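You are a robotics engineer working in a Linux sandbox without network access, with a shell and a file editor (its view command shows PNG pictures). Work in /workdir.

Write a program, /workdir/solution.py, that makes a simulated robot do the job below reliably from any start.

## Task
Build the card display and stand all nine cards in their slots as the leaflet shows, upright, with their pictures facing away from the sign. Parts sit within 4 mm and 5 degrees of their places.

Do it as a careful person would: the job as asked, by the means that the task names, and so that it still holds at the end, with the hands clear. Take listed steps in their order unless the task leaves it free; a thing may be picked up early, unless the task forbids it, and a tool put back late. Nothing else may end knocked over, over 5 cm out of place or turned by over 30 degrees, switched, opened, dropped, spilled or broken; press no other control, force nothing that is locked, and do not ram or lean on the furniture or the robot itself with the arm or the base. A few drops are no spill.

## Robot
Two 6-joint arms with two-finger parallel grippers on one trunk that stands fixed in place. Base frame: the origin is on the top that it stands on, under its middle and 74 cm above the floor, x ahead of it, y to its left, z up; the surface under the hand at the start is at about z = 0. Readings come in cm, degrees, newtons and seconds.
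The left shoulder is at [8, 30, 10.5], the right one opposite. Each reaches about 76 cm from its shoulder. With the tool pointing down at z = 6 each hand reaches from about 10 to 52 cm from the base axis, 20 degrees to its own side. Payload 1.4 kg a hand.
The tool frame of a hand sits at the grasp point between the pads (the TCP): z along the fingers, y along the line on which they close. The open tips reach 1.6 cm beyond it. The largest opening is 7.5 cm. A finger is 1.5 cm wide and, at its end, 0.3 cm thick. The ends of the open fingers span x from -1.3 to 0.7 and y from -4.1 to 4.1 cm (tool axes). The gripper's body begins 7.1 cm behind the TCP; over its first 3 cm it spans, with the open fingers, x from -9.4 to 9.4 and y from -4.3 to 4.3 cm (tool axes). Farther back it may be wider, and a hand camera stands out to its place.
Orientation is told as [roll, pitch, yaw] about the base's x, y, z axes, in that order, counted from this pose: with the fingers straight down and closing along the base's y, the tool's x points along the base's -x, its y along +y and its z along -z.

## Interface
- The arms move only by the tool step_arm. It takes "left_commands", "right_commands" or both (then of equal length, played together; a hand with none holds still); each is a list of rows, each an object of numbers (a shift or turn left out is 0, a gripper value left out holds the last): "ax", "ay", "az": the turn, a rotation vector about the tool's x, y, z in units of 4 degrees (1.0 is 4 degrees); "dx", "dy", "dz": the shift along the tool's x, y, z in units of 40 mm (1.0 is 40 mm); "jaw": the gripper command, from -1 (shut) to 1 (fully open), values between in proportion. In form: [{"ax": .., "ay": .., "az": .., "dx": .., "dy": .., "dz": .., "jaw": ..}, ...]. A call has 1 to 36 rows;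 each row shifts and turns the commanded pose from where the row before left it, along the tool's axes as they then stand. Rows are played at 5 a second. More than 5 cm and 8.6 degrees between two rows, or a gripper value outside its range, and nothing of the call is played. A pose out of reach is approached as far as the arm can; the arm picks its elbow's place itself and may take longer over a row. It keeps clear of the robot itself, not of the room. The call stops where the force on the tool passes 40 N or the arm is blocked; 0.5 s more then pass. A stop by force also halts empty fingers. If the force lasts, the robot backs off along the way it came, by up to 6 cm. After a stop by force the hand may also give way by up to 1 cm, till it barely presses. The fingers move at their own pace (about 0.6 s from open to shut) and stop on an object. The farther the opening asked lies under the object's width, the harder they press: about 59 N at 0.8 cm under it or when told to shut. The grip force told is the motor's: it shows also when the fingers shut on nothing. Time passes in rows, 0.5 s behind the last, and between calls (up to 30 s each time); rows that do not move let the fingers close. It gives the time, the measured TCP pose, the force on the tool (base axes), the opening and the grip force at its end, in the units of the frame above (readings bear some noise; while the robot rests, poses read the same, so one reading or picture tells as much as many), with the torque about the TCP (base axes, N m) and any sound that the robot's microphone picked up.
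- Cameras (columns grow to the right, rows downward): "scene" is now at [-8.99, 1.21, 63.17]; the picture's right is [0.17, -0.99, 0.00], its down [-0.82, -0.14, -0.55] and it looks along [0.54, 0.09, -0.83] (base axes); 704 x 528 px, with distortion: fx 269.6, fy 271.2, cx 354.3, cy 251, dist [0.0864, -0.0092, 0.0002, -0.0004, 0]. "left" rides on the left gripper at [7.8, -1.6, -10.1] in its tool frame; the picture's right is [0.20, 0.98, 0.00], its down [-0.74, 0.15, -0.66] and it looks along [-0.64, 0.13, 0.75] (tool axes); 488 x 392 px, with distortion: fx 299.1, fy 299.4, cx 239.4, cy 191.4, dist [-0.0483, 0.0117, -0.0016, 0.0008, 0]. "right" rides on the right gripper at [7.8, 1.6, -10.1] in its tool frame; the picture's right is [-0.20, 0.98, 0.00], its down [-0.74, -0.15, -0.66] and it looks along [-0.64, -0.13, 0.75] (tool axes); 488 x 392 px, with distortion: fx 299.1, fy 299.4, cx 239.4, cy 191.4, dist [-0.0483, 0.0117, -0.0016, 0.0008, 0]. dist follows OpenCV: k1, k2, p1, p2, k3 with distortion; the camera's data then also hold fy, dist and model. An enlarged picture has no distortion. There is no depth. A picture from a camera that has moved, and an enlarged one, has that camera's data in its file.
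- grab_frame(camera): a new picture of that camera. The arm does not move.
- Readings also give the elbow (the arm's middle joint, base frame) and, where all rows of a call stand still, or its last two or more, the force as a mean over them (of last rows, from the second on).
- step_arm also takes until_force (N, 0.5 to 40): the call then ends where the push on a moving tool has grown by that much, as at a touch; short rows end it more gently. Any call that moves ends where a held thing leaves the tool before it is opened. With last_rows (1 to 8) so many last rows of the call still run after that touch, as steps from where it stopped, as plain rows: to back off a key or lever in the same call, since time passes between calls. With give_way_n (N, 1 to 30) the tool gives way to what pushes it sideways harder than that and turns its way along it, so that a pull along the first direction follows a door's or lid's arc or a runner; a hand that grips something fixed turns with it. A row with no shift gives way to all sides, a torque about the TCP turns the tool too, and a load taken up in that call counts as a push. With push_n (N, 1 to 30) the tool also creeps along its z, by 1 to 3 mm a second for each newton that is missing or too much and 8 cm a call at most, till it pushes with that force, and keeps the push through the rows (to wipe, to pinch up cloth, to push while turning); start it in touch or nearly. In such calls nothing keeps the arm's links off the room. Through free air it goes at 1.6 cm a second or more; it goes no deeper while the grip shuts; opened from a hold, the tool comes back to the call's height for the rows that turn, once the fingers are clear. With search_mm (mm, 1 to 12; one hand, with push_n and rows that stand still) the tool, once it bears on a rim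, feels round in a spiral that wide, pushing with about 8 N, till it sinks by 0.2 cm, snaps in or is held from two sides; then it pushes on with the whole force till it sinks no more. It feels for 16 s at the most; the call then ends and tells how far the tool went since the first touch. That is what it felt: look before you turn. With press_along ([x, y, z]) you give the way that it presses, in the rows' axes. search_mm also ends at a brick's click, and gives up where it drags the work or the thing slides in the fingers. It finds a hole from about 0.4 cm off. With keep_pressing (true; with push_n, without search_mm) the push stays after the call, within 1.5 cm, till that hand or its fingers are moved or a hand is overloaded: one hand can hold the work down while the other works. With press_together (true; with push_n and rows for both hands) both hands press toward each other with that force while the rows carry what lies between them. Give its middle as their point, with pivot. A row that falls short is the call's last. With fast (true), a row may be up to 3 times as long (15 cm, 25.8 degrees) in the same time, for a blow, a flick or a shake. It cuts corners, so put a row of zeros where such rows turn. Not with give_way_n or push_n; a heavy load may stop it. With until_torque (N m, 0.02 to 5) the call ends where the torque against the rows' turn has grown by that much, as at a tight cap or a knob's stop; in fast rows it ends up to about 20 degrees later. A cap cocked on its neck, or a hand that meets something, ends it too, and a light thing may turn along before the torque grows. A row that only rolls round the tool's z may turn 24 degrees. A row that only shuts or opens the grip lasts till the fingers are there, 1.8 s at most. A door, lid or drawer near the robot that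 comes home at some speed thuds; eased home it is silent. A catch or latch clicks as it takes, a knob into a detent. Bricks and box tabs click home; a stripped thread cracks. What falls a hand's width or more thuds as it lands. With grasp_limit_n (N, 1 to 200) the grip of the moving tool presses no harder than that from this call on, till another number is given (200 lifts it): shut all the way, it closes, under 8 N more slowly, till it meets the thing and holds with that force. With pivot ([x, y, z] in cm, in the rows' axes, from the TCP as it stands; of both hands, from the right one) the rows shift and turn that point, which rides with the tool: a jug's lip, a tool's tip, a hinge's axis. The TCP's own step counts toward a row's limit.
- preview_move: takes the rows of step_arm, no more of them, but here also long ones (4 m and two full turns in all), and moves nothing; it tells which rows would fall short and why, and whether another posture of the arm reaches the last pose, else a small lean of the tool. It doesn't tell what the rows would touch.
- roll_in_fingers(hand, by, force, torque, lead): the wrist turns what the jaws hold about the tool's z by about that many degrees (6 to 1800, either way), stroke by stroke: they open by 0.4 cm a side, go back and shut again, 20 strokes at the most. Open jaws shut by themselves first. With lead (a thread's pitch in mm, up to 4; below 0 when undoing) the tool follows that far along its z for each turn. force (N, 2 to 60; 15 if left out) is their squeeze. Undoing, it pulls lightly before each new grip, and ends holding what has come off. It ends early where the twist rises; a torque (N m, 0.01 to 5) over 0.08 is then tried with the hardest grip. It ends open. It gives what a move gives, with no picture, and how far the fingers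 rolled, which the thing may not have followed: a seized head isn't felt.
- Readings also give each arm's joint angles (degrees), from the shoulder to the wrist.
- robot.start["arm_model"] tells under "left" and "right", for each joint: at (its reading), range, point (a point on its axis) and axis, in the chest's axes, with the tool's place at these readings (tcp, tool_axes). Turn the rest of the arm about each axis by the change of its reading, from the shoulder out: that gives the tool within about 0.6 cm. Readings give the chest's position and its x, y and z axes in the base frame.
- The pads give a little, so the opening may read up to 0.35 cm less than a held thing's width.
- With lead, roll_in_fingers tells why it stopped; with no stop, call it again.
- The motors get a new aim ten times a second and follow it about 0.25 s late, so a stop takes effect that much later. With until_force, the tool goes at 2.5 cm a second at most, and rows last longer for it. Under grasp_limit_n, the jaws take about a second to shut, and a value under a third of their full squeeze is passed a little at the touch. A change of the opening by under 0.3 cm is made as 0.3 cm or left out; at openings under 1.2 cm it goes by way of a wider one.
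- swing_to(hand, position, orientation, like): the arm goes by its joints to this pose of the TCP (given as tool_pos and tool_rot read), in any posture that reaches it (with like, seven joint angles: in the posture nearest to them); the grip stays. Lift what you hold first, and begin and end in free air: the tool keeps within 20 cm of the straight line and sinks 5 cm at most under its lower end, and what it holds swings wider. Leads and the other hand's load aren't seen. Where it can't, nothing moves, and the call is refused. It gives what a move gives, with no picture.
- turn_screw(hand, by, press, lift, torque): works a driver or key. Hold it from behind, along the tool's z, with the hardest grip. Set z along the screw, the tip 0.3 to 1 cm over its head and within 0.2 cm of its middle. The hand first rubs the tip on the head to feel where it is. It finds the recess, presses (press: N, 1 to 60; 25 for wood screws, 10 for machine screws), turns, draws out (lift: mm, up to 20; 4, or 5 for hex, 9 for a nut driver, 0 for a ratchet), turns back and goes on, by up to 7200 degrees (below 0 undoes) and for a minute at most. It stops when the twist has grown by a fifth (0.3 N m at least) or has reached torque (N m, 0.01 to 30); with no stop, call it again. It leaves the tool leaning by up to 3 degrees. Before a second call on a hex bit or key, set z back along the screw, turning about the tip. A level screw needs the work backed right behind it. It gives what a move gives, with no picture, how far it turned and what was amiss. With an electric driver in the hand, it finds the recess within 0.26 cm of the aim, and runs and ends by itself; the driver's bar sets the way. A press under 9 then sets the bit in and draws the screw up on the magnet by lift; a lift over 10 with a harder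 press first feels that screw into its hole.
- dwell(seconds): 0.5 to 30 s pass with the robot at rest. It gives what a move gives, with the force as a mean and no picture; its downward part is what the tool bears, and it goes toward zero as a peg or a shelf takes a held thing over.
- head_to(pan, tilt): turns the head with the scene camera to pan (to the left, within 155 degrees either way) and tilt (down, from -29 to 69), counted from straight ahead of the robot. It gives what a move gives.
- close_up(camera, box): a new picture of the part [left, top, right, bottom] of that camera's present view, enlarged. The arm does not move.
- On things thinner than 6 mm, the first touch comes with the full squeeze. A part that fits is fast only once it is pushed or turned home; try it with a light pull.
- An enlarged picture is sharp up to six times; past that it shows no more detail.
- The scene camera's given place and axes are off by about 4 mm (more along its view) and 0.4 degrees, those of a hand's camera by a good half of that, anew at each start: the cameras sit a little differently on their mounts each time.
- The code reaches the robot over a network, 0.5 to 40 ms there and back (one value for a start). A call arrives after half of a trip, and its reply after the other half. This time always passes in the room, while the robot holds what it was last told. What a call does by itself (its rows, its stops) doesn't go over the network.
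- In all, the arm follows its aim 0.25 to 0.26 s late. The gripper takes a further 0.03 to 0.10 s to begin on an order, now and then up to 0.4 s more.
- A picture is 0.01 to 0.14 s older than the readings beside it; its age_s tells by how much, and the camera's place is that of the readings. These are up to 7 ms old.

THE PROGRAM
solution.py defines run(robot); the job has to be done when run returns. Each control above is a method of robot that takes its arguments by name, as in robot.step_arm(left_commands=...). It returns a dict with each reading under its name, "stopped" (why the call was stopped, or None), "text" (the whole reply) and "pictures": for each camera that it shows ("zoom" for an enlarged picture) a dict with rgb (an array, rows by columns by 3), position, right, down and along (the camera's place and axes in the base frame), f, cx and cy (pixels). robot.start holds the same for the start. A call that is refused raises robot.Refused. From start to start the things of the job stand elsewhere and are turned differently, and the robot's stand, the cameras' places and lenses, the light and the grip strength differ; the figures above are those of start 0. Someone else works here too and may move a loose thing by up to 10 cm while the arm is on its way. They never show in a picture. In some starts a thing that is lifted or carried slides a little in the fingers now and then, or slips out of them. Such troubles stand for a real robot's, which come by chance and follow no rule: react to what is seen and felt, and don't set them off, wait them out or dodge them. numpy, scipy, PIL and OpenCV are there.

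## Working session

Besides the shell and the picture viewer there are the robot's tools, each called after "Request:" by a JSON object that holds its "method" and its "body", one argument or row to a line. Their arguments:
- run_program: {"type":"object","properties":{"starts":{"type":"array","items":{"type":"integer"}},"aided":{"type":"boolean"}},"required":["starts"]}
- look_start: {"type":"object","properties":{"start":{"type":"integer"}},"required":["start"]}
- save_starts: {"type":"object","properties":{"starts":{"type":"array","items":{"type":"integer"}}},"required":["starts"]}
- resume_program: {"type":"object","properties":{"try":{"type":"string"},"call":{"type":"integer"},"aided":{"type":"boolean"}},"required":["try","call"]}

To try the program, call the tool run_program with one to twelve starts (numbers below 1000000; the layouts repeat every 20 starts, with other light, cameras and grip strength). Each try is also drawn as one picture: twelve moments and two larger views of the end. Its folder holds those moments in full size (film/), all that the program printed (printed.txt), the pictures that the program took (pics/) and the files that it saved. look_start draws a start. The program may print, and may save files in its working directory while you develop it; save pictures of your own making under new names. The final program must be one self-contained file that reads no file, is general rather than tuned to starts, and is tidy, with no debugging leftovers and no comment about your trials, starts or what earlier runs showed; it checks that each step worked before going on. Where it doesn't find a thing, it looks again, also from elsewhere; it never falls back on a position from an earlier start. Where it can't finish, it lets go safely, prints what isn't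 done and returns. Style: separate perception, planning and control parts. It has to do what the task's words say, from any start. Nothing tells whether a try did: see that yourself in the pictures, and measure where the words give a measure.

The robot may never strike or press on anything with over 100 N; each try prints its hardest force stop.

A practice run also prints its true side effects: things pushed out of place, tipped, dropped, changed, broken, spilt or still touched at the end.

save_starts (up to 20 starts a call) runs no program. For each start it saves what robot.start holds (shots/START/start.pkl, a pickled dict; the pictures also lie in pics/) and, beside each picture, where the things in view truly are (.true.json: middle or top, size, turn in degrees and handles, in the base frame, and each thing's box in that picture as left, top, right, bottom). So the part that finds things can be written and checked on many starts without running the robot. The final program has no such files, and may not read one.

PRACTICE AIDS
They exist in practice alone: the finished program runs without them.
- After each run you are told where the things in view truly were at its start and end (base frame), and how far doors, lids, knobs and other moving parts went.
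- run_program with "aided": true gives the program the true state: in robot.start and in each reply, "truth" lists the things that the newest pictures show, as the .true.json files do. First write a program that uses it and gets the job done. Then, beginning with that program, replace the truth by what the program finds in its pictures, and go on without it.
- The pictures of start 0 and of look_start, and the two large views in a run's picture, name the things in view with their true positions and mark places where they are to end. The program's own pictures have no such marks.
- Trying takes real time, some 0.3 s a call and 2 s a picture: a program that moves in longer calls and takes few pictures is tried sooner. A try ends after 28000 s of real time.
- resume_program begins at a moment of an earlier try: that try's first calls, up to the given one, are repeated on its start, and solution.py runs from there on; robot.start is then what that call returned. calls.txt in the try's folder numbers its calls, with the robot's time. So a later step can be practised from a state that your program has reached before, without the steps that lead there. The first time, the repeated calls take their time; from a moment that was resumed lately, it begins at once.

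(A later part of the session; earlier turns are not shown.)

```bash
cd /workdir; ls; ls src dev; wc -l src/*; ls runs | tail -20
```

```text
dev
pics
runs
shots
solution.py
src
start0
view
dev:
build.py
dims.py
fr.py
kin.py
lay.py
pl.py
pl2.py
r7.pkl
rect.py
sheet.py
show.py
t1.py
t10.py
t11.py
t12.py
t13.py
t14.py
t15.py
t16.py
t17.py
t18.py
t2.py
t3.py
t4.py
t5.py
t6.py
t7.py
t8.py
t9.py
tools.py
vis0.py
x_a.py
x_common.py
x_leaf.py
x_meas.py
x_meas2.py
x_push.py
x_servo.py
x_servo2.py
x_servo3.py
x_survey.py

src:
00_head.py
10_geometry.py
20_kit.py
30_kinematics.py
40_perception.py
50_planning.py
55_sliding.py
60_control.py
70_task.py
75_hands.py
80_job.py
    22 src/00_head.py
    65 src/10_geometry.py
   285 src/20_kit.py
   141 src/30_kinematics.py
   575 src/40_perception.py
   473 src/50_planning.py
    88 src/55_sliding.py
   174 src/60_control.py
   181 src/70_task.py
   226 src/75_hands.py
    63 src/80_job.py
  2293 total
021_start1
022_start0
022_start1
022_start2
022_start3
022_start4
022_start5
022_start6
022_start7
022_start8
022_start9
023_start7
024_start7
025_start2
026_start2
027_start2
028_start2
029_start2
030_start2
031_start2
```

```bash
cd /workdir; cat src/00_head.py src/10_geometry.py src/20_kit.py
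```

```text
"""Build the card display and stand the nine cards in it.

The program has these parts, in this order:
  geometry    rigid motions
  kit         the shapes of the parts, and the leaflet's plan
  kinematics  the arms and the room that they take
  perception  a filter that fits the shapes to the edges in the hand cameras' pictures,
              and so learns both where the parts are and how the arms' readings err
  planning    grasps, viewpoints and paths that keep clear of everything
  control     joint moves that make up for the joints' friction
  task        the steps of the leaflet, each checked before the next

Lengths are in cm. Joint angles are in degrees, other angles in radians.
"""
import itertools

import cv2
import numpy as np
from scipy import ndimage
from scipy.spatial import ConvexHull
from scipy.spatial.transform import Rotation


# ======================================================================================
# Geometry
# ======================================================================================

DEG = np.pi / 180
X, Y, Z = np.eye(3)


def unit(v):
    return v / np.maximum(np.linalg.norm(v, axis=-1, keepdims=True), 1e-12)


def pose(position=(0, 0, 0), turn=(0, 0, 0)):
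    """The 4x4 pose with this position and rotation vector; either may be a stack."""
    position, turn = np.broadcast_arrays(np.asarray(position, float), np.asarray(turn, float))
    result = np.zeros(position.shape[:-1] + (4, 4))
    rotations = Rotation.from_rotvec(turn.reshape(-1, 3).copy()).as_matrix()
    result[..., :3, :3] = rotations.reshape(turn.shape + (3,))
    result[..., :3, 3] = position
    result[..., 3, 3] = 1
    return result


def from_axes(x, y, z, position):
    columns = np.stack(np.broadcast_arrays(x, y, z, position), -1)
    result = np.zeros(columns.shape[:-2] + (4, 4))
    result[..., :3, :] = columns
    result[..., 3, 3] = 1
    return result


def inverse(p):
    return np.linalg.inv(p)


def transform(p, points):
    """Points (n, 3) moved by a pose or by each of a stack of poses."""
    return points @ np.swapaxes(p[..., :3, :3], -1, -2) + p[..., None, :3, 3]


def turn_of(p):
    return Rotation.from_matrix(p[..., :3, :3]).as_rotvec()


def yaw_of(p):
    return np.arctan2(p[1, 0], p[0, 0])


def shifted(p, shift):
    """The pose moved along the world's axes."""
    return pose(shift) @ p


def adjoint(p):
    """Takes a twist (turn, shift) from the frame of p to the frame that p is given in."""
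    result = np.zeros((6, 6))
    result[:3, :3] = result[3:, 3:] = p[:3, :3]
    result[3:, :3] = np.cross(p[:3, 3], p[:3, :3].T).T
    return result


def line(a, b, count):
    return np.linspace(np.asarray(a, float), np.asarray(b, float), count)


# ======================================================================================
# The kit
# ======================================================================================
# Every part's frame is at the middle of its underside, x across the display, y towards its
# back, z up. Pictures and lettering face -y.

COLOURS = {"wood": (215, 175, 120), "cream": (205, 198, 180), "sign": (165, 45, 45), "mat": (70, 110, 70),
           "tray": (200, 195, 185), "paper": (205, 198, 185), "ink": (125, 60, 55),
           "red": (150, 30, 35), "blue": (50, 75, 140), "yellow": (190, 155, 45),
           "green": (35, 100, 55), "pink": (205, 130, 140), "purple": (80, 45, 110), "orange": (200, 100, 30),
           "teal": (30, 110, 110), "black": (30, 28, 28)}
PAINTS = list(COLOURS)


def frame_points(half):
    """Points along the edges of a box."""
    grid = np.array(list(itertools.product(*(np.linspace(-h, h, 2 + int(h / 0.9)) for h in half))))
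    return grid[np.isclose(np.abs(grid), half).sum(1) >= 2]


class Shape:
    """Boxes that hide and obstruct, edges to fit to pictures, coloured spots to search for, and grips."""

    def __init__(self, paint, symmetry=1, weight=0.0, middle=(0, 0, 0)):
        self.paint, self.weight, self.middle, self.margin = paint, weight, np.array(middle, float), 0.0
        self.grips, self.widths, self.long_axis = np.zeros((0, 4, 4)), np.zeros(0), X
        self.turns = pose(turn=np.outer(np.arange(symmetry) * 2 * np.pi / symmetry, Z))
        self.boxes, self.halves, self.edges, self.tubes, self.spots = [], [], [], [], []

    def block(self, low, high, frame=np.eye(4)):
        self.boxes.append(frame @ pose(np.add(low, high) / 2))
        self.halves.append(np.subtract(high, low) / 2)

    def holds(self, points, closing, thickness):
        """Tool poses that pinch the part at these points, leaning every way in its plane."""
        leans = np.arange(0, 360, 6)[:, None] * DEG
        first = Z if abs(closing[2]) < 0.5 else Y
        z = np.sin(leans) * np.cross(closing, first) - np.cos(leans) * first
        flips = (1, -1) if len(self.turns) <= 2 else (1,)
        grips = np.concatenate([from_axes(np.cross(flip * closing, z), flip * closing, z, point)
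                                for point in np.array(points, float) for flip in flips])
        self.grips = np.concatenate([self.grips, grips])
        self.widths = np.r_[self.widths, np.full(len(grips), thickness)]

    def edge(self, a, b, face, other_face, paint=None, hole=False, weight=1.0):
        self.edges.append(np.r_[a, b, face, other_face, PAINTS.index(paint or self.paint), hole, weight])

    def prism(self, outline, depth, paint=None):
        """The edges of an outline, anticlockwise about depth, that is drawn out along depth."""
        outline, depth = np.array(outline, float), np.array(depth, float)
        along = unit(np.roll(outline, -1, 0) - outline)
        axis = unit(depth)
        faces = np.cross(along, axis)
        for k, (a, b) in enumerate(zip(outline, np.roll(outline, -1, 0))):
            for offset, cap in ((0, -axis), (depth, axis)):
                self.edge(a + offset, b + offset, cap, faces[k], paint)
            if np.cross(along[k - 1], along[k]) @ axis > 0.05:
                self.edge(a, a + depth, faces[k - 1], faces[k], paint)

    def cuboid(self, low, high, paint=None):
        (x0, y0, z0), (x1, y1, z1) = low, high
        self.block(low, high)
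        self.prism([(x0, y0, z0), (x1, y0, z0), (x1, y1, z0), (x0, y1, z0)], (0, 0, z1 - z0), paint)

    def dish(self, low, high, rim):
        (x0, y0), (x1, y1) = low, high
        self.block((x0, y0, 0), (x1, y1, TRAY_FLOOR))
        for a, b in (((x0, y0), (x0 + 0.4, y1)), ((x1 - 0.4, y0), (x1, y1)),
                     ((x0, y0), (x1, y0 + 0.4)), ((x0, y1 - 0.4), (x1, y1))):
            self.block((*a, 0), (*b, rim))

    def hole(self, x, y, z, length, width):
        corners = np.array([(-1, -1), (1, -1), (1, 1), (-1, 1)]) * (length / 2, width / 2) + (x, y)
        for a, b in zip(corners, np.roll(corners, -1, 0)):
            self.edge((*a, z), (*b, z), Z, np.cross(Z, unit(np.r_[b - a, 0])), hole=True)

    def drawing(self, outline, face, paint):
        """An outline on a face, with this paint on its left as it is seen."""
        for a, b in zip(outline, np.roll(outline, -1, 0)):
            self.edge(0.96 * a + 0.04 * b, 0.04 * a + 0.96 * b, face, np.cross(unit(b - a), face), paint, hole=2)

    def cylinder(self, x, y, bottom, top, radius, rim=True):
        self.block((x - radius * 0.85, y - radius * 0.85, bottom), (x + radius * 0.85, y + radius * 0.85, top))
        self.tubes.append((x, y, bottom, top, radius, radius))
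        if rim:
            self.ring(x, y, top, radius, Z)

    def ring(self, x, y, z, radius, face):
        angles = np.linspace(0, 2 * np.pi, 17)
        spokes = np.c_[np.cos(angles), np.sin(angles), 0 * angles] * radius * 1.013
        for a, b in zip(spokes, spokes[1:]):
            self.edge(a + (x, y, z), b + (x, y, z), face, unit(a + b), weight=0.5)

    def patch(self, a, b, count, paint=None, weight=1.0):
        """Spots that have this paint or, with a weight below zero, any other."""
        self.spots += [np.r_[p, PAINTS.index(paint or self.paint), weight] for p in line(a, b, count)]

    def surround(self, x, y, z, weight):
        corners = [(-x, -y, z), (x, -y, z), (x, y, z), (-x, y, z), (-x, -y, z)]
        for a, b in zip(corners, corners[1:]):
            self.patch(a, b, 6, weight=-weight)

    def done(self):
        self.boxes, self.halves = np.array(self.boxes), np.array(self.halves)
        self.skin = np.concatenate([transform(box, frame_points(half)) for box, half in zip(self.boxes, self.halves)])
        self.skin = self.skin[np.unique(np.floor(self.skin / 1.3), axis=0, return_index=True)[1]]
        self.edges = np.array(self.edges).reshape(-1, 15)
        self.spots = np.array(self.spots).reshape(-1, 5)
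        return self


BASE_TOP, SLOT_FLOOR, SLOT_X, SLOT_Y = 2.0, 0.5, 12.0, -1.72
SOCKET_X, SOCKET_Y, SOCKET_TOP, SOCKET_FLOOR = 8.5, 7.6, 5.0, 2.0
STEP_RUN, STEP_TOPS, TAB_HEIGHT, TAB_TIP = 4.5, (3.3, 6.3, 9.3), 1.5, 0.6
SHELF_HEIGHT, CARD_PITCH, CARD_DEPTH = 1.6, 7.3, 1.2
POST_LENGTH, POST_TIP, SIGN_DEPTH = 20.0, 1.0, 2.5
CARD_WIDTH, CARD_THICKNESS, CARD_HEIGHT = 6.4, 0.24, 8.5
TRAY_FLOOR = 0.5


def base_shape():
    shape = Shape("wood")
    shape.cuboid((-14, -10, 0), (14, 10, BASE_TOP))
    for side in (-1, 1):
        shape.hole(side * SLOT_X, SLOT_Y, BASE_TOP, 0.96, 13.56)
        shape.cylinder(side * SOCKET_X, SOCKET_Y, BASE_TOP, SOCKET_TOP, 1.2)
    for y in (-9, -3, 3, 9):
        shape.patch((-13, y, BASE_TOP), (13, y, BASE_TOP), 8)
    shape.surround(16.5, 12.5, BASE_TOP, 0.8)
    return shape.done()


def side_shape():
    shape = Shape("wood", 1, 0.55, (0, 1.4, 3.9))
    outline = [(6.55, 0), (6.75, 0.2), (6.75, STEP_TOPS[2])]
    for step in (2, 1, 0):
        y, z = (step - 1) * STEP_RUN, STEP_TOPS[step]
        shape.block((-0.45, y - STEP_RUN / 2, 0), (0.45, y + STEP_RUN / 2, z))
        shape.block((-0.45, y - 0.7, z), (0.45, y + 0.7, z + TAB_HEIGHT))
        shape.block((-0.25, y - 0.45, z + TAB_HEIGHT), (0.25, y + 0.45, z + TAB_HEIGHT + TAB_TIP))
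        outline += [(y + 0.7, z), (y + 0.7, z + TAB_HEIGHT), (y - 0.7, z + TAB_HEIGHT), (y - 0.7, z),
                    (y - STEP_RUN / 2, z), (y - STEP_RUN / 2, STEP_TOPS[step - 1] if step else 0.2)]
        shape.patch((0, y - 1.5, z), (0, y + 1.5, z), 3)
    shape.prism([(-0.45, y, z) for y, z in outline + [(-6.55, 0)]], (0.9, 0, 0))
    lengths = np.array([edge[3:6] - edge[:3] for edge in shape.edges])
    under_tip = np.array([np.isclose(edge[2], np.add(STEP_TOPS, TAB_HEIGHT)).any() for edge in shape.edges])
    for edge, faint in zip(shape.edges, under_tip & (lengths[:, 2] == 0)):
        edge[14] = 0.0 if faint else 1.0
    shape.holds([(0, y, z) for y, z in ((-5.5, 2.6), (-3.5, 2.6), (-1, 5.3), (1, 5.3), (3.5, 5), (5.5, 5), (3.5, 8.3),
                                        (5.5, 8.3), (0, 1.2), (5.5, 1.2))], X, 0.9)
    return shape.done()


def shelf_shape():
    shape = Shape("cream", 2, 0.9, (0, 0, 0.8))
    shape.cuboid((-13.5, -1.8, 0), (13.5, 1.8, SHELF_HEIGHT))
    for x in (-SLOT_X, SLOT_X):
        shape.hole(x, 0, SHELF_HEIGHT, 1.05, 1.55)
    for x in (-CARD_PITCH, 0, CARD_PITCH):
        shape.hole(x, 0, SHELF_HEIGHT, 6.6, 0.55)
    for y in (-1.2, 1.2):
        shape.patch((-13, y, SHELF_HEIGHT), (13, y, SHELF_HEIGHT), 12)
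    shape.holds(list(itertools.product((-12.5, -10, -7, -3.5, 0), [0], (0.8, 1.5, 1.95, 2.25))), Y, 3.6)
    return shape.done()


def post_shape():
    shape = Shape("wood", 24, 0.14, (0, 0, 10))
    shape.cylinder(0, 0, 0, POST_LENGTH - POST_TIP, 0.6, rim=False)
    shape.block((-0.4, -0.4, POST_LENGTH - POST_TIP), (0.4, 0.4, POST_LENGTH))
    shape.tubes.append((0, 0, POST_LENGTH - POST_TIP, POST_LENGTH, 0.6, 0.3))
    shape.ring(0, 0, POST_LENGTH, 0.3, Z)
    shape.patch((0, 0, 4), (0, 0, 19), 8)
    shape.holds([(0, 0, z) for z in (3, 6, 9, 12, 15, 17.5)], Y, 1.2)
    return shape.done()


def sign_shape():
    shape = Shape("sign", 1, 1.2, (0, 0, 2.25))
    shape.cuboid((-10.5, -1.1, 0), (10.5, 1.1, 4.5))
    for y in (-0.6, 0.6):
        shape.patch((-10, y, 4.5), (10, y, 4.5), 12)
    shape.holds(list(itertools.product((-9, -6, -3, 0, 3, 6, 9), [0], (2.2, 3.7))), Y, 2.2)
    return shape.done()


def card_shape(paint):
    shape = Shape(paint, 1, 0.09, (0, 0, CARD_HEIGHT / 2))
    x, y = CARD_WIDTH / 2, CARD_THICKNESS / 2
    shape.cuboid((-x, -y, 0), (x, y, CARD_HEIGHT))
    shape.drawing(np.array([(-2.32, -y, 2.6), (-2.32, -y, 7.6), (2.32, -y, 7.6), (2.32, -y, 2.6)]), -Y, paint)
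    shape.patch((-2.8, 0, 8.1), (2.8, 0, 8.1), 5)
    for side in (-2.8, 2.8):
        shape.patch((side, 0, 5), (side, 0, 7), 2)
    shape.holds(list(itertools.product((-2.4, -1.2, 0, 1.2, 2.4), [0], (7.3, 8.3)))
                + list(itertools.product((-2.4, 2.4), [0], (1, 3.5, 5.7))), Y, CARD_THICKNESS)
    return shape.done()


# Where the white tray's holders are.
CARD_HOLDERS = [(0, y) for y in (-5.4, 0, 5.4, 10.8)] + [(-8.82, y) for y in (-8.1, -2.7, 2.7, 8.1, 13.5)]
PACKED_CARDS = ["pink", "red", "teal", "yellow", "green", "purple", "blue", "orange", "black"]
SIDE_HOLDERS = [(6.6, -3.5), (10.6, -3.5)]
POST_HOLDERS = [(6.14, 14.3), (10.36, 9.71)]
CARD_HOLDER_FLOOR, HOLDER_TOP, POST_HOLDER_TOP = 0.7, 1.75, 3.45

# Where the parts lie on the green tray.
SHELF_PLACES, SIGN_PLACE = (-6.6, 0, 6.6), -12.6

# The leaflet: the rows from the front, each from the left as seen from the front.
LEAFLET = [["red", "blue", "yellow"], ["green", "pink", "purple"], ["orange", "teal", "black"]]
LEAFLET_MARGINS = (0.7, 0.0, -0.8)      # the last gives up only the room that the arms' models allow in excess


def white_tray_shape():
    shape = Shape("tray")
    shape.dish((-13.4, -12.8), (13.6, 18.1), 1.5)
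    for x, y in CARD_HOLDERS:
        shape.cuboid((x - 3.7, y - 0.75, TRAY_FLOOR), (x + 3.7, y + 0.75, HOLDER_TOP), "wood")
    for x, y in SIDE_HOLDERS:
        shape.block((x - 1.0, y - 5.0, TRAY_FLOOR), (x + 1.0, y + 5.0, HOLDER_TOP))
    for x, y in POST_HOLDERS:
        shape.block((x - 1.1, y - 1.1, TRAY_FLOOR), (x + 1.1, y + 1.1, POST_HOLDER_TOP))
    return shape.done()


def green_tray_shape():
    shape = Shape("mat")
    shape.dish((-15.4, -16.1), (15.4, 10.6), 1.2)
    for y in (-15, -9.9, -3.3, 3.3, 9.4):
        shape.patch((-14, y, TRAY_FLOOR), (14, y, TRAY_FLOOR), 8)
    return shape.done()


def leaflet_shape():
    """The leaflet is only in the way; it is known by the red signs and wooden bases drawn on it."""
    shape = Shape("paper")
    lean = pose(turn=-30 * DEG * X)
    shape.block((-21, 0, 0), (21, 0.1, 29.7), lean)
    shape.block((-21, 1, 0), (21, 20, 0.2))
    shape.block((-6, 10, 0), (6, 17, 14))
    shape.margin = LEAFLET_MARGINS[0]
    shape.prism(transform(lean, np.array([(-21, 0, 0), (-21, 0, 29.7), (21, 0, 29.7), (21, 0, 0)])), 0.1 * lean[:3, 1])
    for paint, x, z, half in (("ink", -14.4, 9.1, 2.2), ("ink", 5.7, 10.15, 2.2), ("ink", 15.2, 8.7, 3.0),
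                              ("wood", -15.3, 18.4, 3.0), ("wood", 5, 3.7, 2.5), ("wood", 15.2, 3.5, 3.5)):
        for rise, weight in ((0, 1.0), (3.0 if z > 5 else -2.6, -0.8)):
            shape.patch(*transform(lean, np.array([(x - half, 0, z + rise), (x + half, 0, z + rise)])), 4, paint, weight)
    for paint, outline in (("ink", [(-17.1, 8.75), (-11.8, 8.35), (-11.7, 9.55), (-17.0, 9.95)]),
                           ("ink", [(2.85, 9.75), (8.5, 9.3), (8.6, 10.65), (2.9, 11.1)]),
                           ("wood", [(10.65, 3.2), (19.7, 3.2), (19.7, 9.45), (10.65, 9.45)])):
        shape.drawing(transform(lean, np.array([(x, 0, z) for x, z in outline])), -lean[:3, 1], paint)
    return shape.done()


# How far a part may be off, in degrees about and cm along its axes, and still find its way in.
LEEWAY = {"side": (2.0, 2.0, 1.6, 0.2, 0.2, 0.35), "shelf": (3.0, 1.4, 1.2, 0.25, 0.25, 0.35),
          "post": (1.8, 1.8, 90, 0.2, 0.2, 0.35), "sign": (2.5, 1.6, 1.6, 0.25, 0.25, 0.35),
          "card": (3.0, 3.0, 2.5, 0.1, 0.14, 0.35)}


class Place:
    """Where a part belongs on the base, how deep it goes in, and at which points it meets which other places' parts."""

    def __init__(self, name, kind, position, depth, ends, supports=(None, None)):
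        self.name, self.kind, self.local, self.depth = name, kind, pose(position), depth
        self.tolerances = np.multiply(LEEWAY[kind.split()[-1]], [DEG, DEG, DEG, 1, 1, 1])
        self.ends, self.supports = np.array([np.negative(ends), ends], float), supports
        self.part = None
        self.grab = {"shelf": 0.9, "sign": 0.9}.get(kind, 0.4)      # a part that has sunk this far has found its way


def leaflet_steps():
    """The places of the leaflet's steps, in its order."""
    sides = [Place(f"{name} side", "side", (sign * SLOT_X, SLOT_Y, SLOT_FLOOR), BASE_TOP - SLOT_FLOOR, 6.5 * Y)
             for name, sign in (("left", -1), ("right", 1))]
    shelves = [Place(f"{name} shelf", "shelf", (0, SLOT_Y + (row - 1) * STEP_RUN, SLOT_FLOOR + STEP_TOPS[row]),
                     TAB_HEIGHT + TAB_TIP, SLOT_X * X, sides) for row, name in enumerate(("front", "middle", "back"))]
    posts = [Place(f"{name} post", "post", (sign * SOCKET_X, SOCKET_Y, SOCKET_FLOOR), SOCKET_TOP - SOCKET_FLOOR, 0 * X)
             for name, sign in (("left", -1), ("right", 1))]
    header = [Place("sign", "sign", (0, SOCKET_Y, SOCKET_FLOOR + POST_LENGTH - SIGN_DEPTH), SIGN_DEPTH, SOCKET_X * X, posts)]
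    rows = [[Place(f"{paint} card", f"{paint} card", shelf.local[:3, 3] + ((column - 1) * CARD_PITCH, 0, SHELF_HEIGHT - CARD_DEPTH),
                   CARD_DEPTH, CARD_WIDTH / 2 * X, (shelf, shelf)) for column, paint in enumerate(paints)]
            for shelf, paints in zip(shelves, LEAFLET)]
    return [sides] + [[shelf] for shelf in shelves] + [posts, header] + rows
```

```bash
cd /workdir; cat src/30_kinematics.py src/60_control.py
```

```text
# ======================================================================================
# Kinematics
# ======================================================================================

TOOL_DOWN = np.diag([-1.0, 1.0, -1.0])
MOVING_JOINTS = [0, 1, 3, 4, 5, 6]
SQUARE = np.array([0.0, 0.0, 90.0, 0.0, 90.0, 0.0])   # upper arm upright, tool level
ELBOW_BACK = -32.0                                    # the elbow stays about over its mount
SWEEP = (-40.0, 105.0)                                # the arms turn only over the table in front
OPEN = 7.5


def read_pose(position, angles):
    result = pose(position)
    result[:3, :3] = Rotation.from_euler("xyz", angles, degrees=True).as_matrix() @ TOOL_DOWN
    return result


def pose_angles(p):
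    return Rotation.from_matrix(p[:3, :3] @ TOOL_DOWN).as_euler("xyz", degrees=True)


class Chain:
    """An arm as its motors see it. All methods take stacks."""

    def __init__(self, start, hand):
        model, chest = start["arm_model"][hand], np.array(start["chest position"])
        at = np.array(model["at"])[MOVING_JOINTS]
        self.low, self.high = np.array(model["range"])[MOVING_JOINTS].T
        self.low[1] = ELBOW_BACK
        self.low[0], self.high[0] = sorted(np.multiply(SWEEP, -1 if hand == "left" else 1))
        moved, points, axes = np.eye(4), [], []
        for point, axis, change in zip(np.array(model["point"])[MOVING_JOINTS] + chest,
                                       unit(np.array(model["axis"])[MOVING_JOINTS]), SQUARE - at):
            points.append(transform(moved, point[None])[0])
            axes.append(moved[:3, :3] @ axis)
            moved = moved @ pose(point) @ pose(turn=axis * change * DEG) @ pose(-point)
        tcp = transform(moved, (model["tcp"] + chest)[None])[0]
        wrist = np.array([points[4][0], points[4][1], points[5][2]])
        self.signs = np.sign([axes[0][2], axes[1][1], axes[2][1], axes[3][1], axes[4][2], axes[5][0]])
        self.foot = np.array([points[0][0], points[0][1], points[1][2]])
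        self.shoulder = points[1][0] - points[0][0]
        self.upper_arm = points[2][2] - points[1][2]
        ahead, _, up = points[3] - points[2]
        self.forearm, self.forearm_rise = np.hypot(ahead, up), np.arctan2(up, ahead)
        self.wrist_link = wrist[0] - points[3][0]
        self.tool_ahead, self.tool_below = tcp[0] - wrist[0], wrist[2] - tcp[2]

    def links(self, joints):
        """Frames of the shoulder, elbow, wrist and tool, and the joints' points and axes."""
        a = np.moveaxis((np.asarray(joints, float) - SQUARE) * self.signs * DEG, -1, 0)[..., None]
        out, side = np.cos(a[0]) * X + np.sin(a[0]) * Y, np.cos(a[0]) * Y - np.sin(a[0]) * X
        pitches = np.cumsum(a[1:4], 0)
        ahead, up = np.cos(pitches) * out - np.sin(pitches) * Z, np.sin(pitches) * out + np.cos(pitches) * Z
        shoulder = self.foot + self.shoulder * out
        elbow = shoulder + self.upper_arm * up[0]
        pitch = elbow + self.forearm * (np.cos(self.forearm_rise) * ahead[1] + np.sin(self.forearm_rise) * up[1])
        wrist = pitch + self.wrist_link * ahead[2]
        z = np.cos(a[4]) * ahead[2] + np.sin(a[4]) * side
        x = -np.cos(a[5]) * up[2] - np.sin(a[5]) * np.cross(z, up[2])
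        frames = [from_axes(ahead[k], side, up[k], origin) for k, origin in enumerate((shoulder, elbow, pitch))]
        frames.append(from_axes(x, np.cross(z, x), z, wrist + self.tool_ahead * z + self.tool_below * x))
        points = np.stack(np.broadcast_arrays(self.foot, shoulder, elbow, pitch, wrist, wrist), -2)
        axes = np.stack(np.broadcast_arrays(Z, side, side, side, up[2], z), -2) * self.signs[:, None]
        return frames, points, axes

    def tool(self, joints):
        return self.links(joints)[0][-1]

    def solve(self, tool):
        """Joint angles for a tool pose, elbow up; NaN where it is out of reach."""
        x, z = tool[..., :3, 0], tool[..., :3, 2]
        wrist = tool[..., :3, 3] - self.tool_ahead * z - self.tool_below * x - self.foot
        out = unit(wrist * [1, 1, 0])
        side = np.cross(Z, out)
        sideways = np.sum(z * side, -1)
        ahead = unit(z - sideways[..., None] * side)
        up = np.cross(ahead, side)
        pitch = np.arctan2(-ahead[..., 2], np.sum(ahead * out, -1))
        roll = np.arctan2(-np.sum(x * np.cross(z, up), -1), -np.sum(x * up, -1))
        reach = wrist - self.wrist_link * ahead
        r, h = np.sum(reach * out, -1) - self.shoulder, reach[..., 2]
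        cosine = (r * r + h * h - self.upper_arm ** 2 - self.forearm ** 2) / (2 * self.upper_arm * self.forearm)
        bend = np.arccos(np.where(np.abs(cosine) < 1, cosine, np.nan))
        lean = np.arctan2(r, h) - np.arctan2(self.forearm * np.sin(bend), self.upper_arm + self.forearm * cosine)
        elbow = bend + self.forearm_rise - np.pi / 2
        angles = [np.arctan2(out[..., 1], out[..., 0]), lean, elbow, pitch - lean - elbow,
                  np.arcsin(np.clip(sideways, -1, 1)), roll]
        return np.stack(angles, -1) / DEG * self.signs + SQUARE

    def slack(self, joints):
        """Degrees left to the nearest joint limit, or to a stretched elbow."""
        stretched = SQUARE[2] - 90 + self.forearm_rise / DEG + 10
        room = np.minimum(joints - self.low, self.high - joints).min(-1)
        return np.nan_to_num(np.minimum(room, joints[..., 2] - stretched), nan=-90)

    def rates(self, joints):
        """The tool's (turn, shift) in the world for one degree of each joint."""
        frames, points, axes = self.links(joints)
        shifts = np.cross(axes, frames[-1][..., None, :3, 3] - points)
        return np.swapaxes(np.concatenate([axes, shifts], -1), -1, -2) * DEG


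def balls(a, b, count, radius):
    return np.c_[line(a, b, count), np.full(count, radius)]


FINGER_TIP, FINGER_ROOT = 1.6, -6.6
FINGER_OUTLINE = [(FINGER_TIP, 0.7, -0.7), (0.0, 0.8, -1.8), (-2.0, 0.9, -3.5), (-4.0, 1.0, -5.6),
                  (-5.4, 1.1, -7.8), (FINGER_ROOT, 1.2, -9.4)]       # z, and x of both edges


def finger_thickness(z):
    return np.interp(z, [FINGER_ROOT, FINGER_TIP], [2.4, 0.3])


def finger_balls(opening):
    rows = []
    heights, fronts, backs = np.array(FINGER_OUTLINE[::-1]).T
    for z in (1.4, 0.7, 0.0, -0.9, -1.9, -3.0, -4.3, -5.8):
        radius = finger_thickness(z) / 2 + 0.05
        front, back = np.interp(z, heights, fronts) - radius, np.interp(z, heights, backs) + radius
        for y in (-opening / 2 - radius, opening / 2 + radius):
            rows.append(balls((front, y, z), (back, y, z), 2 + int((front - back) / 1.9), radius))
    for y in (-opening / 2 - 0.9, opening / 2 + 0.9):
        rows.append(balls((-8.8, y, -7.4), (-7.0, y, -7.6), 2, 1.1))
    return np.vstack(rows)


def link_balls(camera_side):
    """Balls that cover the upper arm, the forearm, the wrist and the gripper's body."""
    camera = (8.8, 1.9 * camera_side, -11.2)
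    gripper = [balls((0.2, y, -8.1), (-8.5, y, -8.1), 6, 1.2) for y in (-3.2, 0, 3.2)]
    gripper += [balls((-4.4, 0, -11.5), (-4.4, 0, -18), 3, 3.3), balls((-8.3, 0, -10.6), (-8.3, 0, -10.6), 1, 2.0),
                balls((0, 0.5 * camera_side, -12.5), camera, 5, 0.8), balls(camera, camera, 1, 1.8)]
    return [balls((0, 0, 5), (0, 0, 26.4), 6, 4.2),
            np.vstack([balls((0, 0, 0), (1, 0, 4), 2, 5.0), balls((6, 0, 6), (24.5, 0, 6), 6, 3.9)]),
            np.vstack([balls((0, 0, 0), (2, 0, 3), 2, 4.3), balls((7, 0, 5.5), (7, 0, 7.5), 2, 4.2)]),
            np.vstack(gripper)]



# ======================================================================================
# Control
# ======================================================================================

STIFFNESS = np.array([80, 80, 80, 10, 10, 10]) * DEG           # N m for each degree that a joint is held back
STICTION = np.array([0.3, 0.7, 0.45, 0.5, 0.45, 0.42])         # how far a command leads when a joint breaks away
JOINT_LAG = np.array([0.155, 0.5, 0.33, 0.22, 0.235, 0.21])    # how far friction holds a moving joint back
JOINT_SCATTER = np.array([0.1, 0.2, 0.15, 0.17, 0.17, 0.17])   # how exactly a joint can be set
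JOINT_SETS = np.array(list(itertools.product((0, 1), repeat=6)), bool)
ROW_SHIFT, ROW_TURN, MOST_ROWS = 4.0, 4 * DEG, 36
NO_WRENCH = np.zeros(6)


class Trouble(Exception):
    """A step did not work."""


class Stopped(Trouble):
    """The robot ended a move early."""


class Astray(Trouble):
    """A thing is not where it was thought to be."""

    def __init__(self, thing):
        super().__init__(f"the {thing.name} is not where it should be")
        self.thing = thing


class Sag:
    """Learns how far an arm's joints come to rest from their commands, friction aside."""

    def __init__(self):
        self.samples, self.weights = np.zeros((0, 3, 6)), np.zeros((0, 6))

    def kinship(self, postures):
        squares = np.sum((postures[..., None, :] - self.samples[:, 0]) ** 2, -1)
        return 0.1 * np.exp(-squares / 10000) + 0.01 * np.exp(-squares / 200)

    def note(self, posture, miss, moved):
        self.samples = np.concatenate([self.samples[-150:], [[posture, miss, np.where(moved, 0.2, 3.0) ** 2]]])
        postures, misses, variances = self.samples.transpose(1, 0, 2)
        kinship = self.kinship(postures)
        self.weights = np.transpose([np.linalg.solve(kinship + np.diag(variance), miss)
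                                     for variance, miss in zip(variances.T, misses.T)])

    def at(self, postures):
        return self.kinship(postures) @ self.weights


class Driver:
    """Sends the arms through postures, and keeps the world's model up with the readings."""

    def __init__(self, robot, world):
        self.robot, self.world = robot, world
        self.commands = {arm: arm.joints for arm in world.arms.values()}
        self.sags = {arm: Sag() for arm in world.arms.values()}

    def note(self, reply):
        for hand, arm in self.world.arms.items():
            arm.moved_to(arm.chain.solve(read_pose(reply[hand + "_tool_pos"], reply[hand + "_tool_rot"])))
            arm.opening = max(reply[hand + "_width"], 0.0)
        return reply

    def picture(self, arm, box=None):
        if box is None:
            picture = self.robot.grab_frame(camera=arm.hand)["pictures"][arm.hand]
        else:
            picture = self.robot.close_up(camera=arm.hand, box=box)["pictures"]["zoom"]
        arm.moved_to(arm.chain.solve(camera_pose(picture) @ inverse(arm.given_camera)))
        return picture

    def lead(self, arm, postures, wrench=NO_WRENCH):
        """How far commands have to lead for the tool to bear its load, and to press with this torque and force."""
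        wrench, part = np.broadcast_to(wrench, np.shape(postures)), arm.held()
        if part:
            lever = arm.chain.tool(postures)[..., :3, :3] @ transform(part.local, part.shape.middle[None])[0] / 100
            wrench = wrench + part.shape.weight * np.concatenate([np.cross(lever, Z), 0 * lever + Z], -1)
        torques = np.einsum("...ij,...i->...j", arm.chain.rates(postures), wrench * [1, 1, 1, 0.01, 0.01, 0.01]) / DEG
        return self.sags[arm].at(postures) + torques / STIFFNESS

    def play(self, arm, commands, opening=None, **options):
        """One row for each of these joint commands, or more where a step is too long for a row."""
        path = [self.commands[arm]]
        for command in commands:
            step = inverse(arm.chain.tool(path[-1])) @ arm.chain.tool(command)
            length = max(np.linalg.norm(step[:3, 3]) / 4.6, np.linalg.norm(turn_of(step)) / (8.2 * DEG))
            path += list(line(path[-1], command, 2 if length < 1 else 3 + int(length))[1:])
        for first in range(0, len(path) - 1, MOST_ROWS):
            some = np.array(path[first:first + MOST_ROWS + 1])
            tools = arm.chain.tool(some)
            steps = inverse(tools[:-1]) @ tools[1:]
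            rows = [dict(zip(("dx", "dy", "dz", "ax", "ay", "az"), map(float, row)))
                    for row in np.c_[steps[:, :3, 3] / ROW_SHIFT, turn_of(steps) / ROW_TURN]]
            if opening is not None:
                rows[0]["jaw"] = float(np.clip(2 * opening / OPEN - 1, -1, 1))
            reply = self.note(self.robot.step_arm(**{arm.hand + "_commands": rows}, **options))
            self.commands[arm] = arm.joints if reply["stopped"] else some[-1]
            if reply["stopped"]:
                raise Stopped(f"the {arm.hand} arm was stopped: {reply['stopped']}")

    def anchor(self, arm):
        """In free air: name the pose outright, so that the rows that follow start from a known command."""
        tool = arm.chain.tool(arm.joints)
        self.commands[arm] = arm.joints
        self.note(self.robot.swing_to(hand=arm.hand, position=tool[:3, 3].tolist(),
                                      orientation=pose_angles(tool).tolist()))

    def set_fingers(self, arm, opening, **options):
        self.play(arm, [self.commands[arm]], opening, **options)

    def glide(self, arm, postures, wrench=NO_WRENCH, opening=None):
        """Through postures that lie close together, one a row, leading each joint by its friction."""
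        postures = np.asarray(postures)
        heading = np.clip(np.diff(np.vstack([arm.joints, postures]), axis=0) / 0.08, -1, 1)
        self.play(arm, postures + self.lead(arm, postures, wrench) + JOINT_LAG * heading, opening)

    def follow(self, arm, way, speed=1.0, opening=None):
        """Through free air along straight joint moves, slowing down at each corner."""
        postures = [arm.joints]
        for corner in way:
            start = postures[-1]
            tools = arm.chain.tool(line(start, corner, 21))
            steps = inverse(tools[:-1]) @ tools[1:]
            pace = max(np.linalg.norm(steps[:, :3, 3], axis=1).max() / 3.0,
                       np.linalg.norm(turn_of(steps), axis=1).max() / (5.3 * DEG))
            share = np.linspace(0, 1, 3 + int(20 * pace / speed))[1:, None]
            postures += list(start + (corner - start) * share * share * (3 - 2 * share))
        postures, last_leg = np.array(postures[1:] + postures[-1:]), postures[-1] - start
        commands = postures + self.lead(arm, postures)
        commands[-2:] += JOINT_LAG * np.clip(last_leg, -1, 1)
        self.play(arm, commands, opening)
        miss = postures[-1] - arm.joints
        if np.abs(miss).max() < 2.0:
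            self.sags[arm].note(arm.joints, self.sags[arm].at(arm.joints) + miss, np.abs(last_leg) > 2.0)

    def drag(self, arm, tools, middle):
        """Pull something over the table through these tool poses, pressing ever harder while its middle lags."""
        wrench = np.array([0, 0, 0, 0, 0, 1.0])
        for goal in tools:
            for _ in range(5):
                self.glide(arm, [arm.solve(goal)], wrench)
                tool, rates = arm.tool.pose(), arm.chain.rates(arm.joints)[2:5]
                lag = np.r_[turn_of(goal @ inverse(tool))[2], (goal - tool)[:2, 3]]
                wrench[2:5] += 0.7 * np.linalg.solve(rates / STIFFNESS @ rates.T * (1, 0.01, 0.01) / DEG, lag)
                wrench[2:5] /= max(1.0, abs(wrench[2]) / 1.8, np.linalg.norm(wrench[3:5]) / 16)
                off = np.linalg.norm(((goal - tool) @ middle)[:2, 3]) + 12 * abs(lag[0])
                say('   drag',flat_row(tool@middle)/[1,1,DEG],flat_row(goal@middle)/[1,1,DEG],wrench[2:5],'z %.2f'%(tool-goal)[2,3],arm.opening)  # dbg
                if off < 1.0:
                    break
            if off > 3.0 or arm.opening < 0.5:
                return

    def settle(self, arm, tool, frame, tolerances, tries=10):
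        """Nudge the joints until a frame that rides with the tool is as near its goal as the tolerances ask."""
        goal, habit = arm.solve(tool), np.zeros(6)
        to_frame = adjoint(inverse(shifted(frame, -tool[:3, 3])))
        rates = to_frame @ arm.chain.rates(goal + arm.offsets()) / tolerances[:, None]
        for _ in range(tries):
            miss = rates @ (goal - arm.joints)
            if miss @ miss < 1:
                return True
            steps = [np.linalg.solve((rates * chosen).T @ (rates * chosen) + np.eye(6), (rates * chosen).T @ miss)
                     for chosen in JOINT_SETS[1:]]
            costs = [np.sum((miss - rates @ step) ** 2) + 0.5 * np.sum((rates * chosen * JOINT_SCATTER) ** 2)
                     for step, chosen in zip(steps, JOINT_SETS[1:])]
            step, chosen = steps[np.argmin(costs)], JOINT_SETS[1 + np.argmin(costs)]
            target = arm.joints + step
            rest = target + self.lead(arm, target) + habit
            self.play(arm, [rest + 1.3 * STICTION * np.sign(step) * chosen, rest, rest])
            habit += 0.3 * np.clip(target - arm.joints, -0.6, 0.6)
        return False
```

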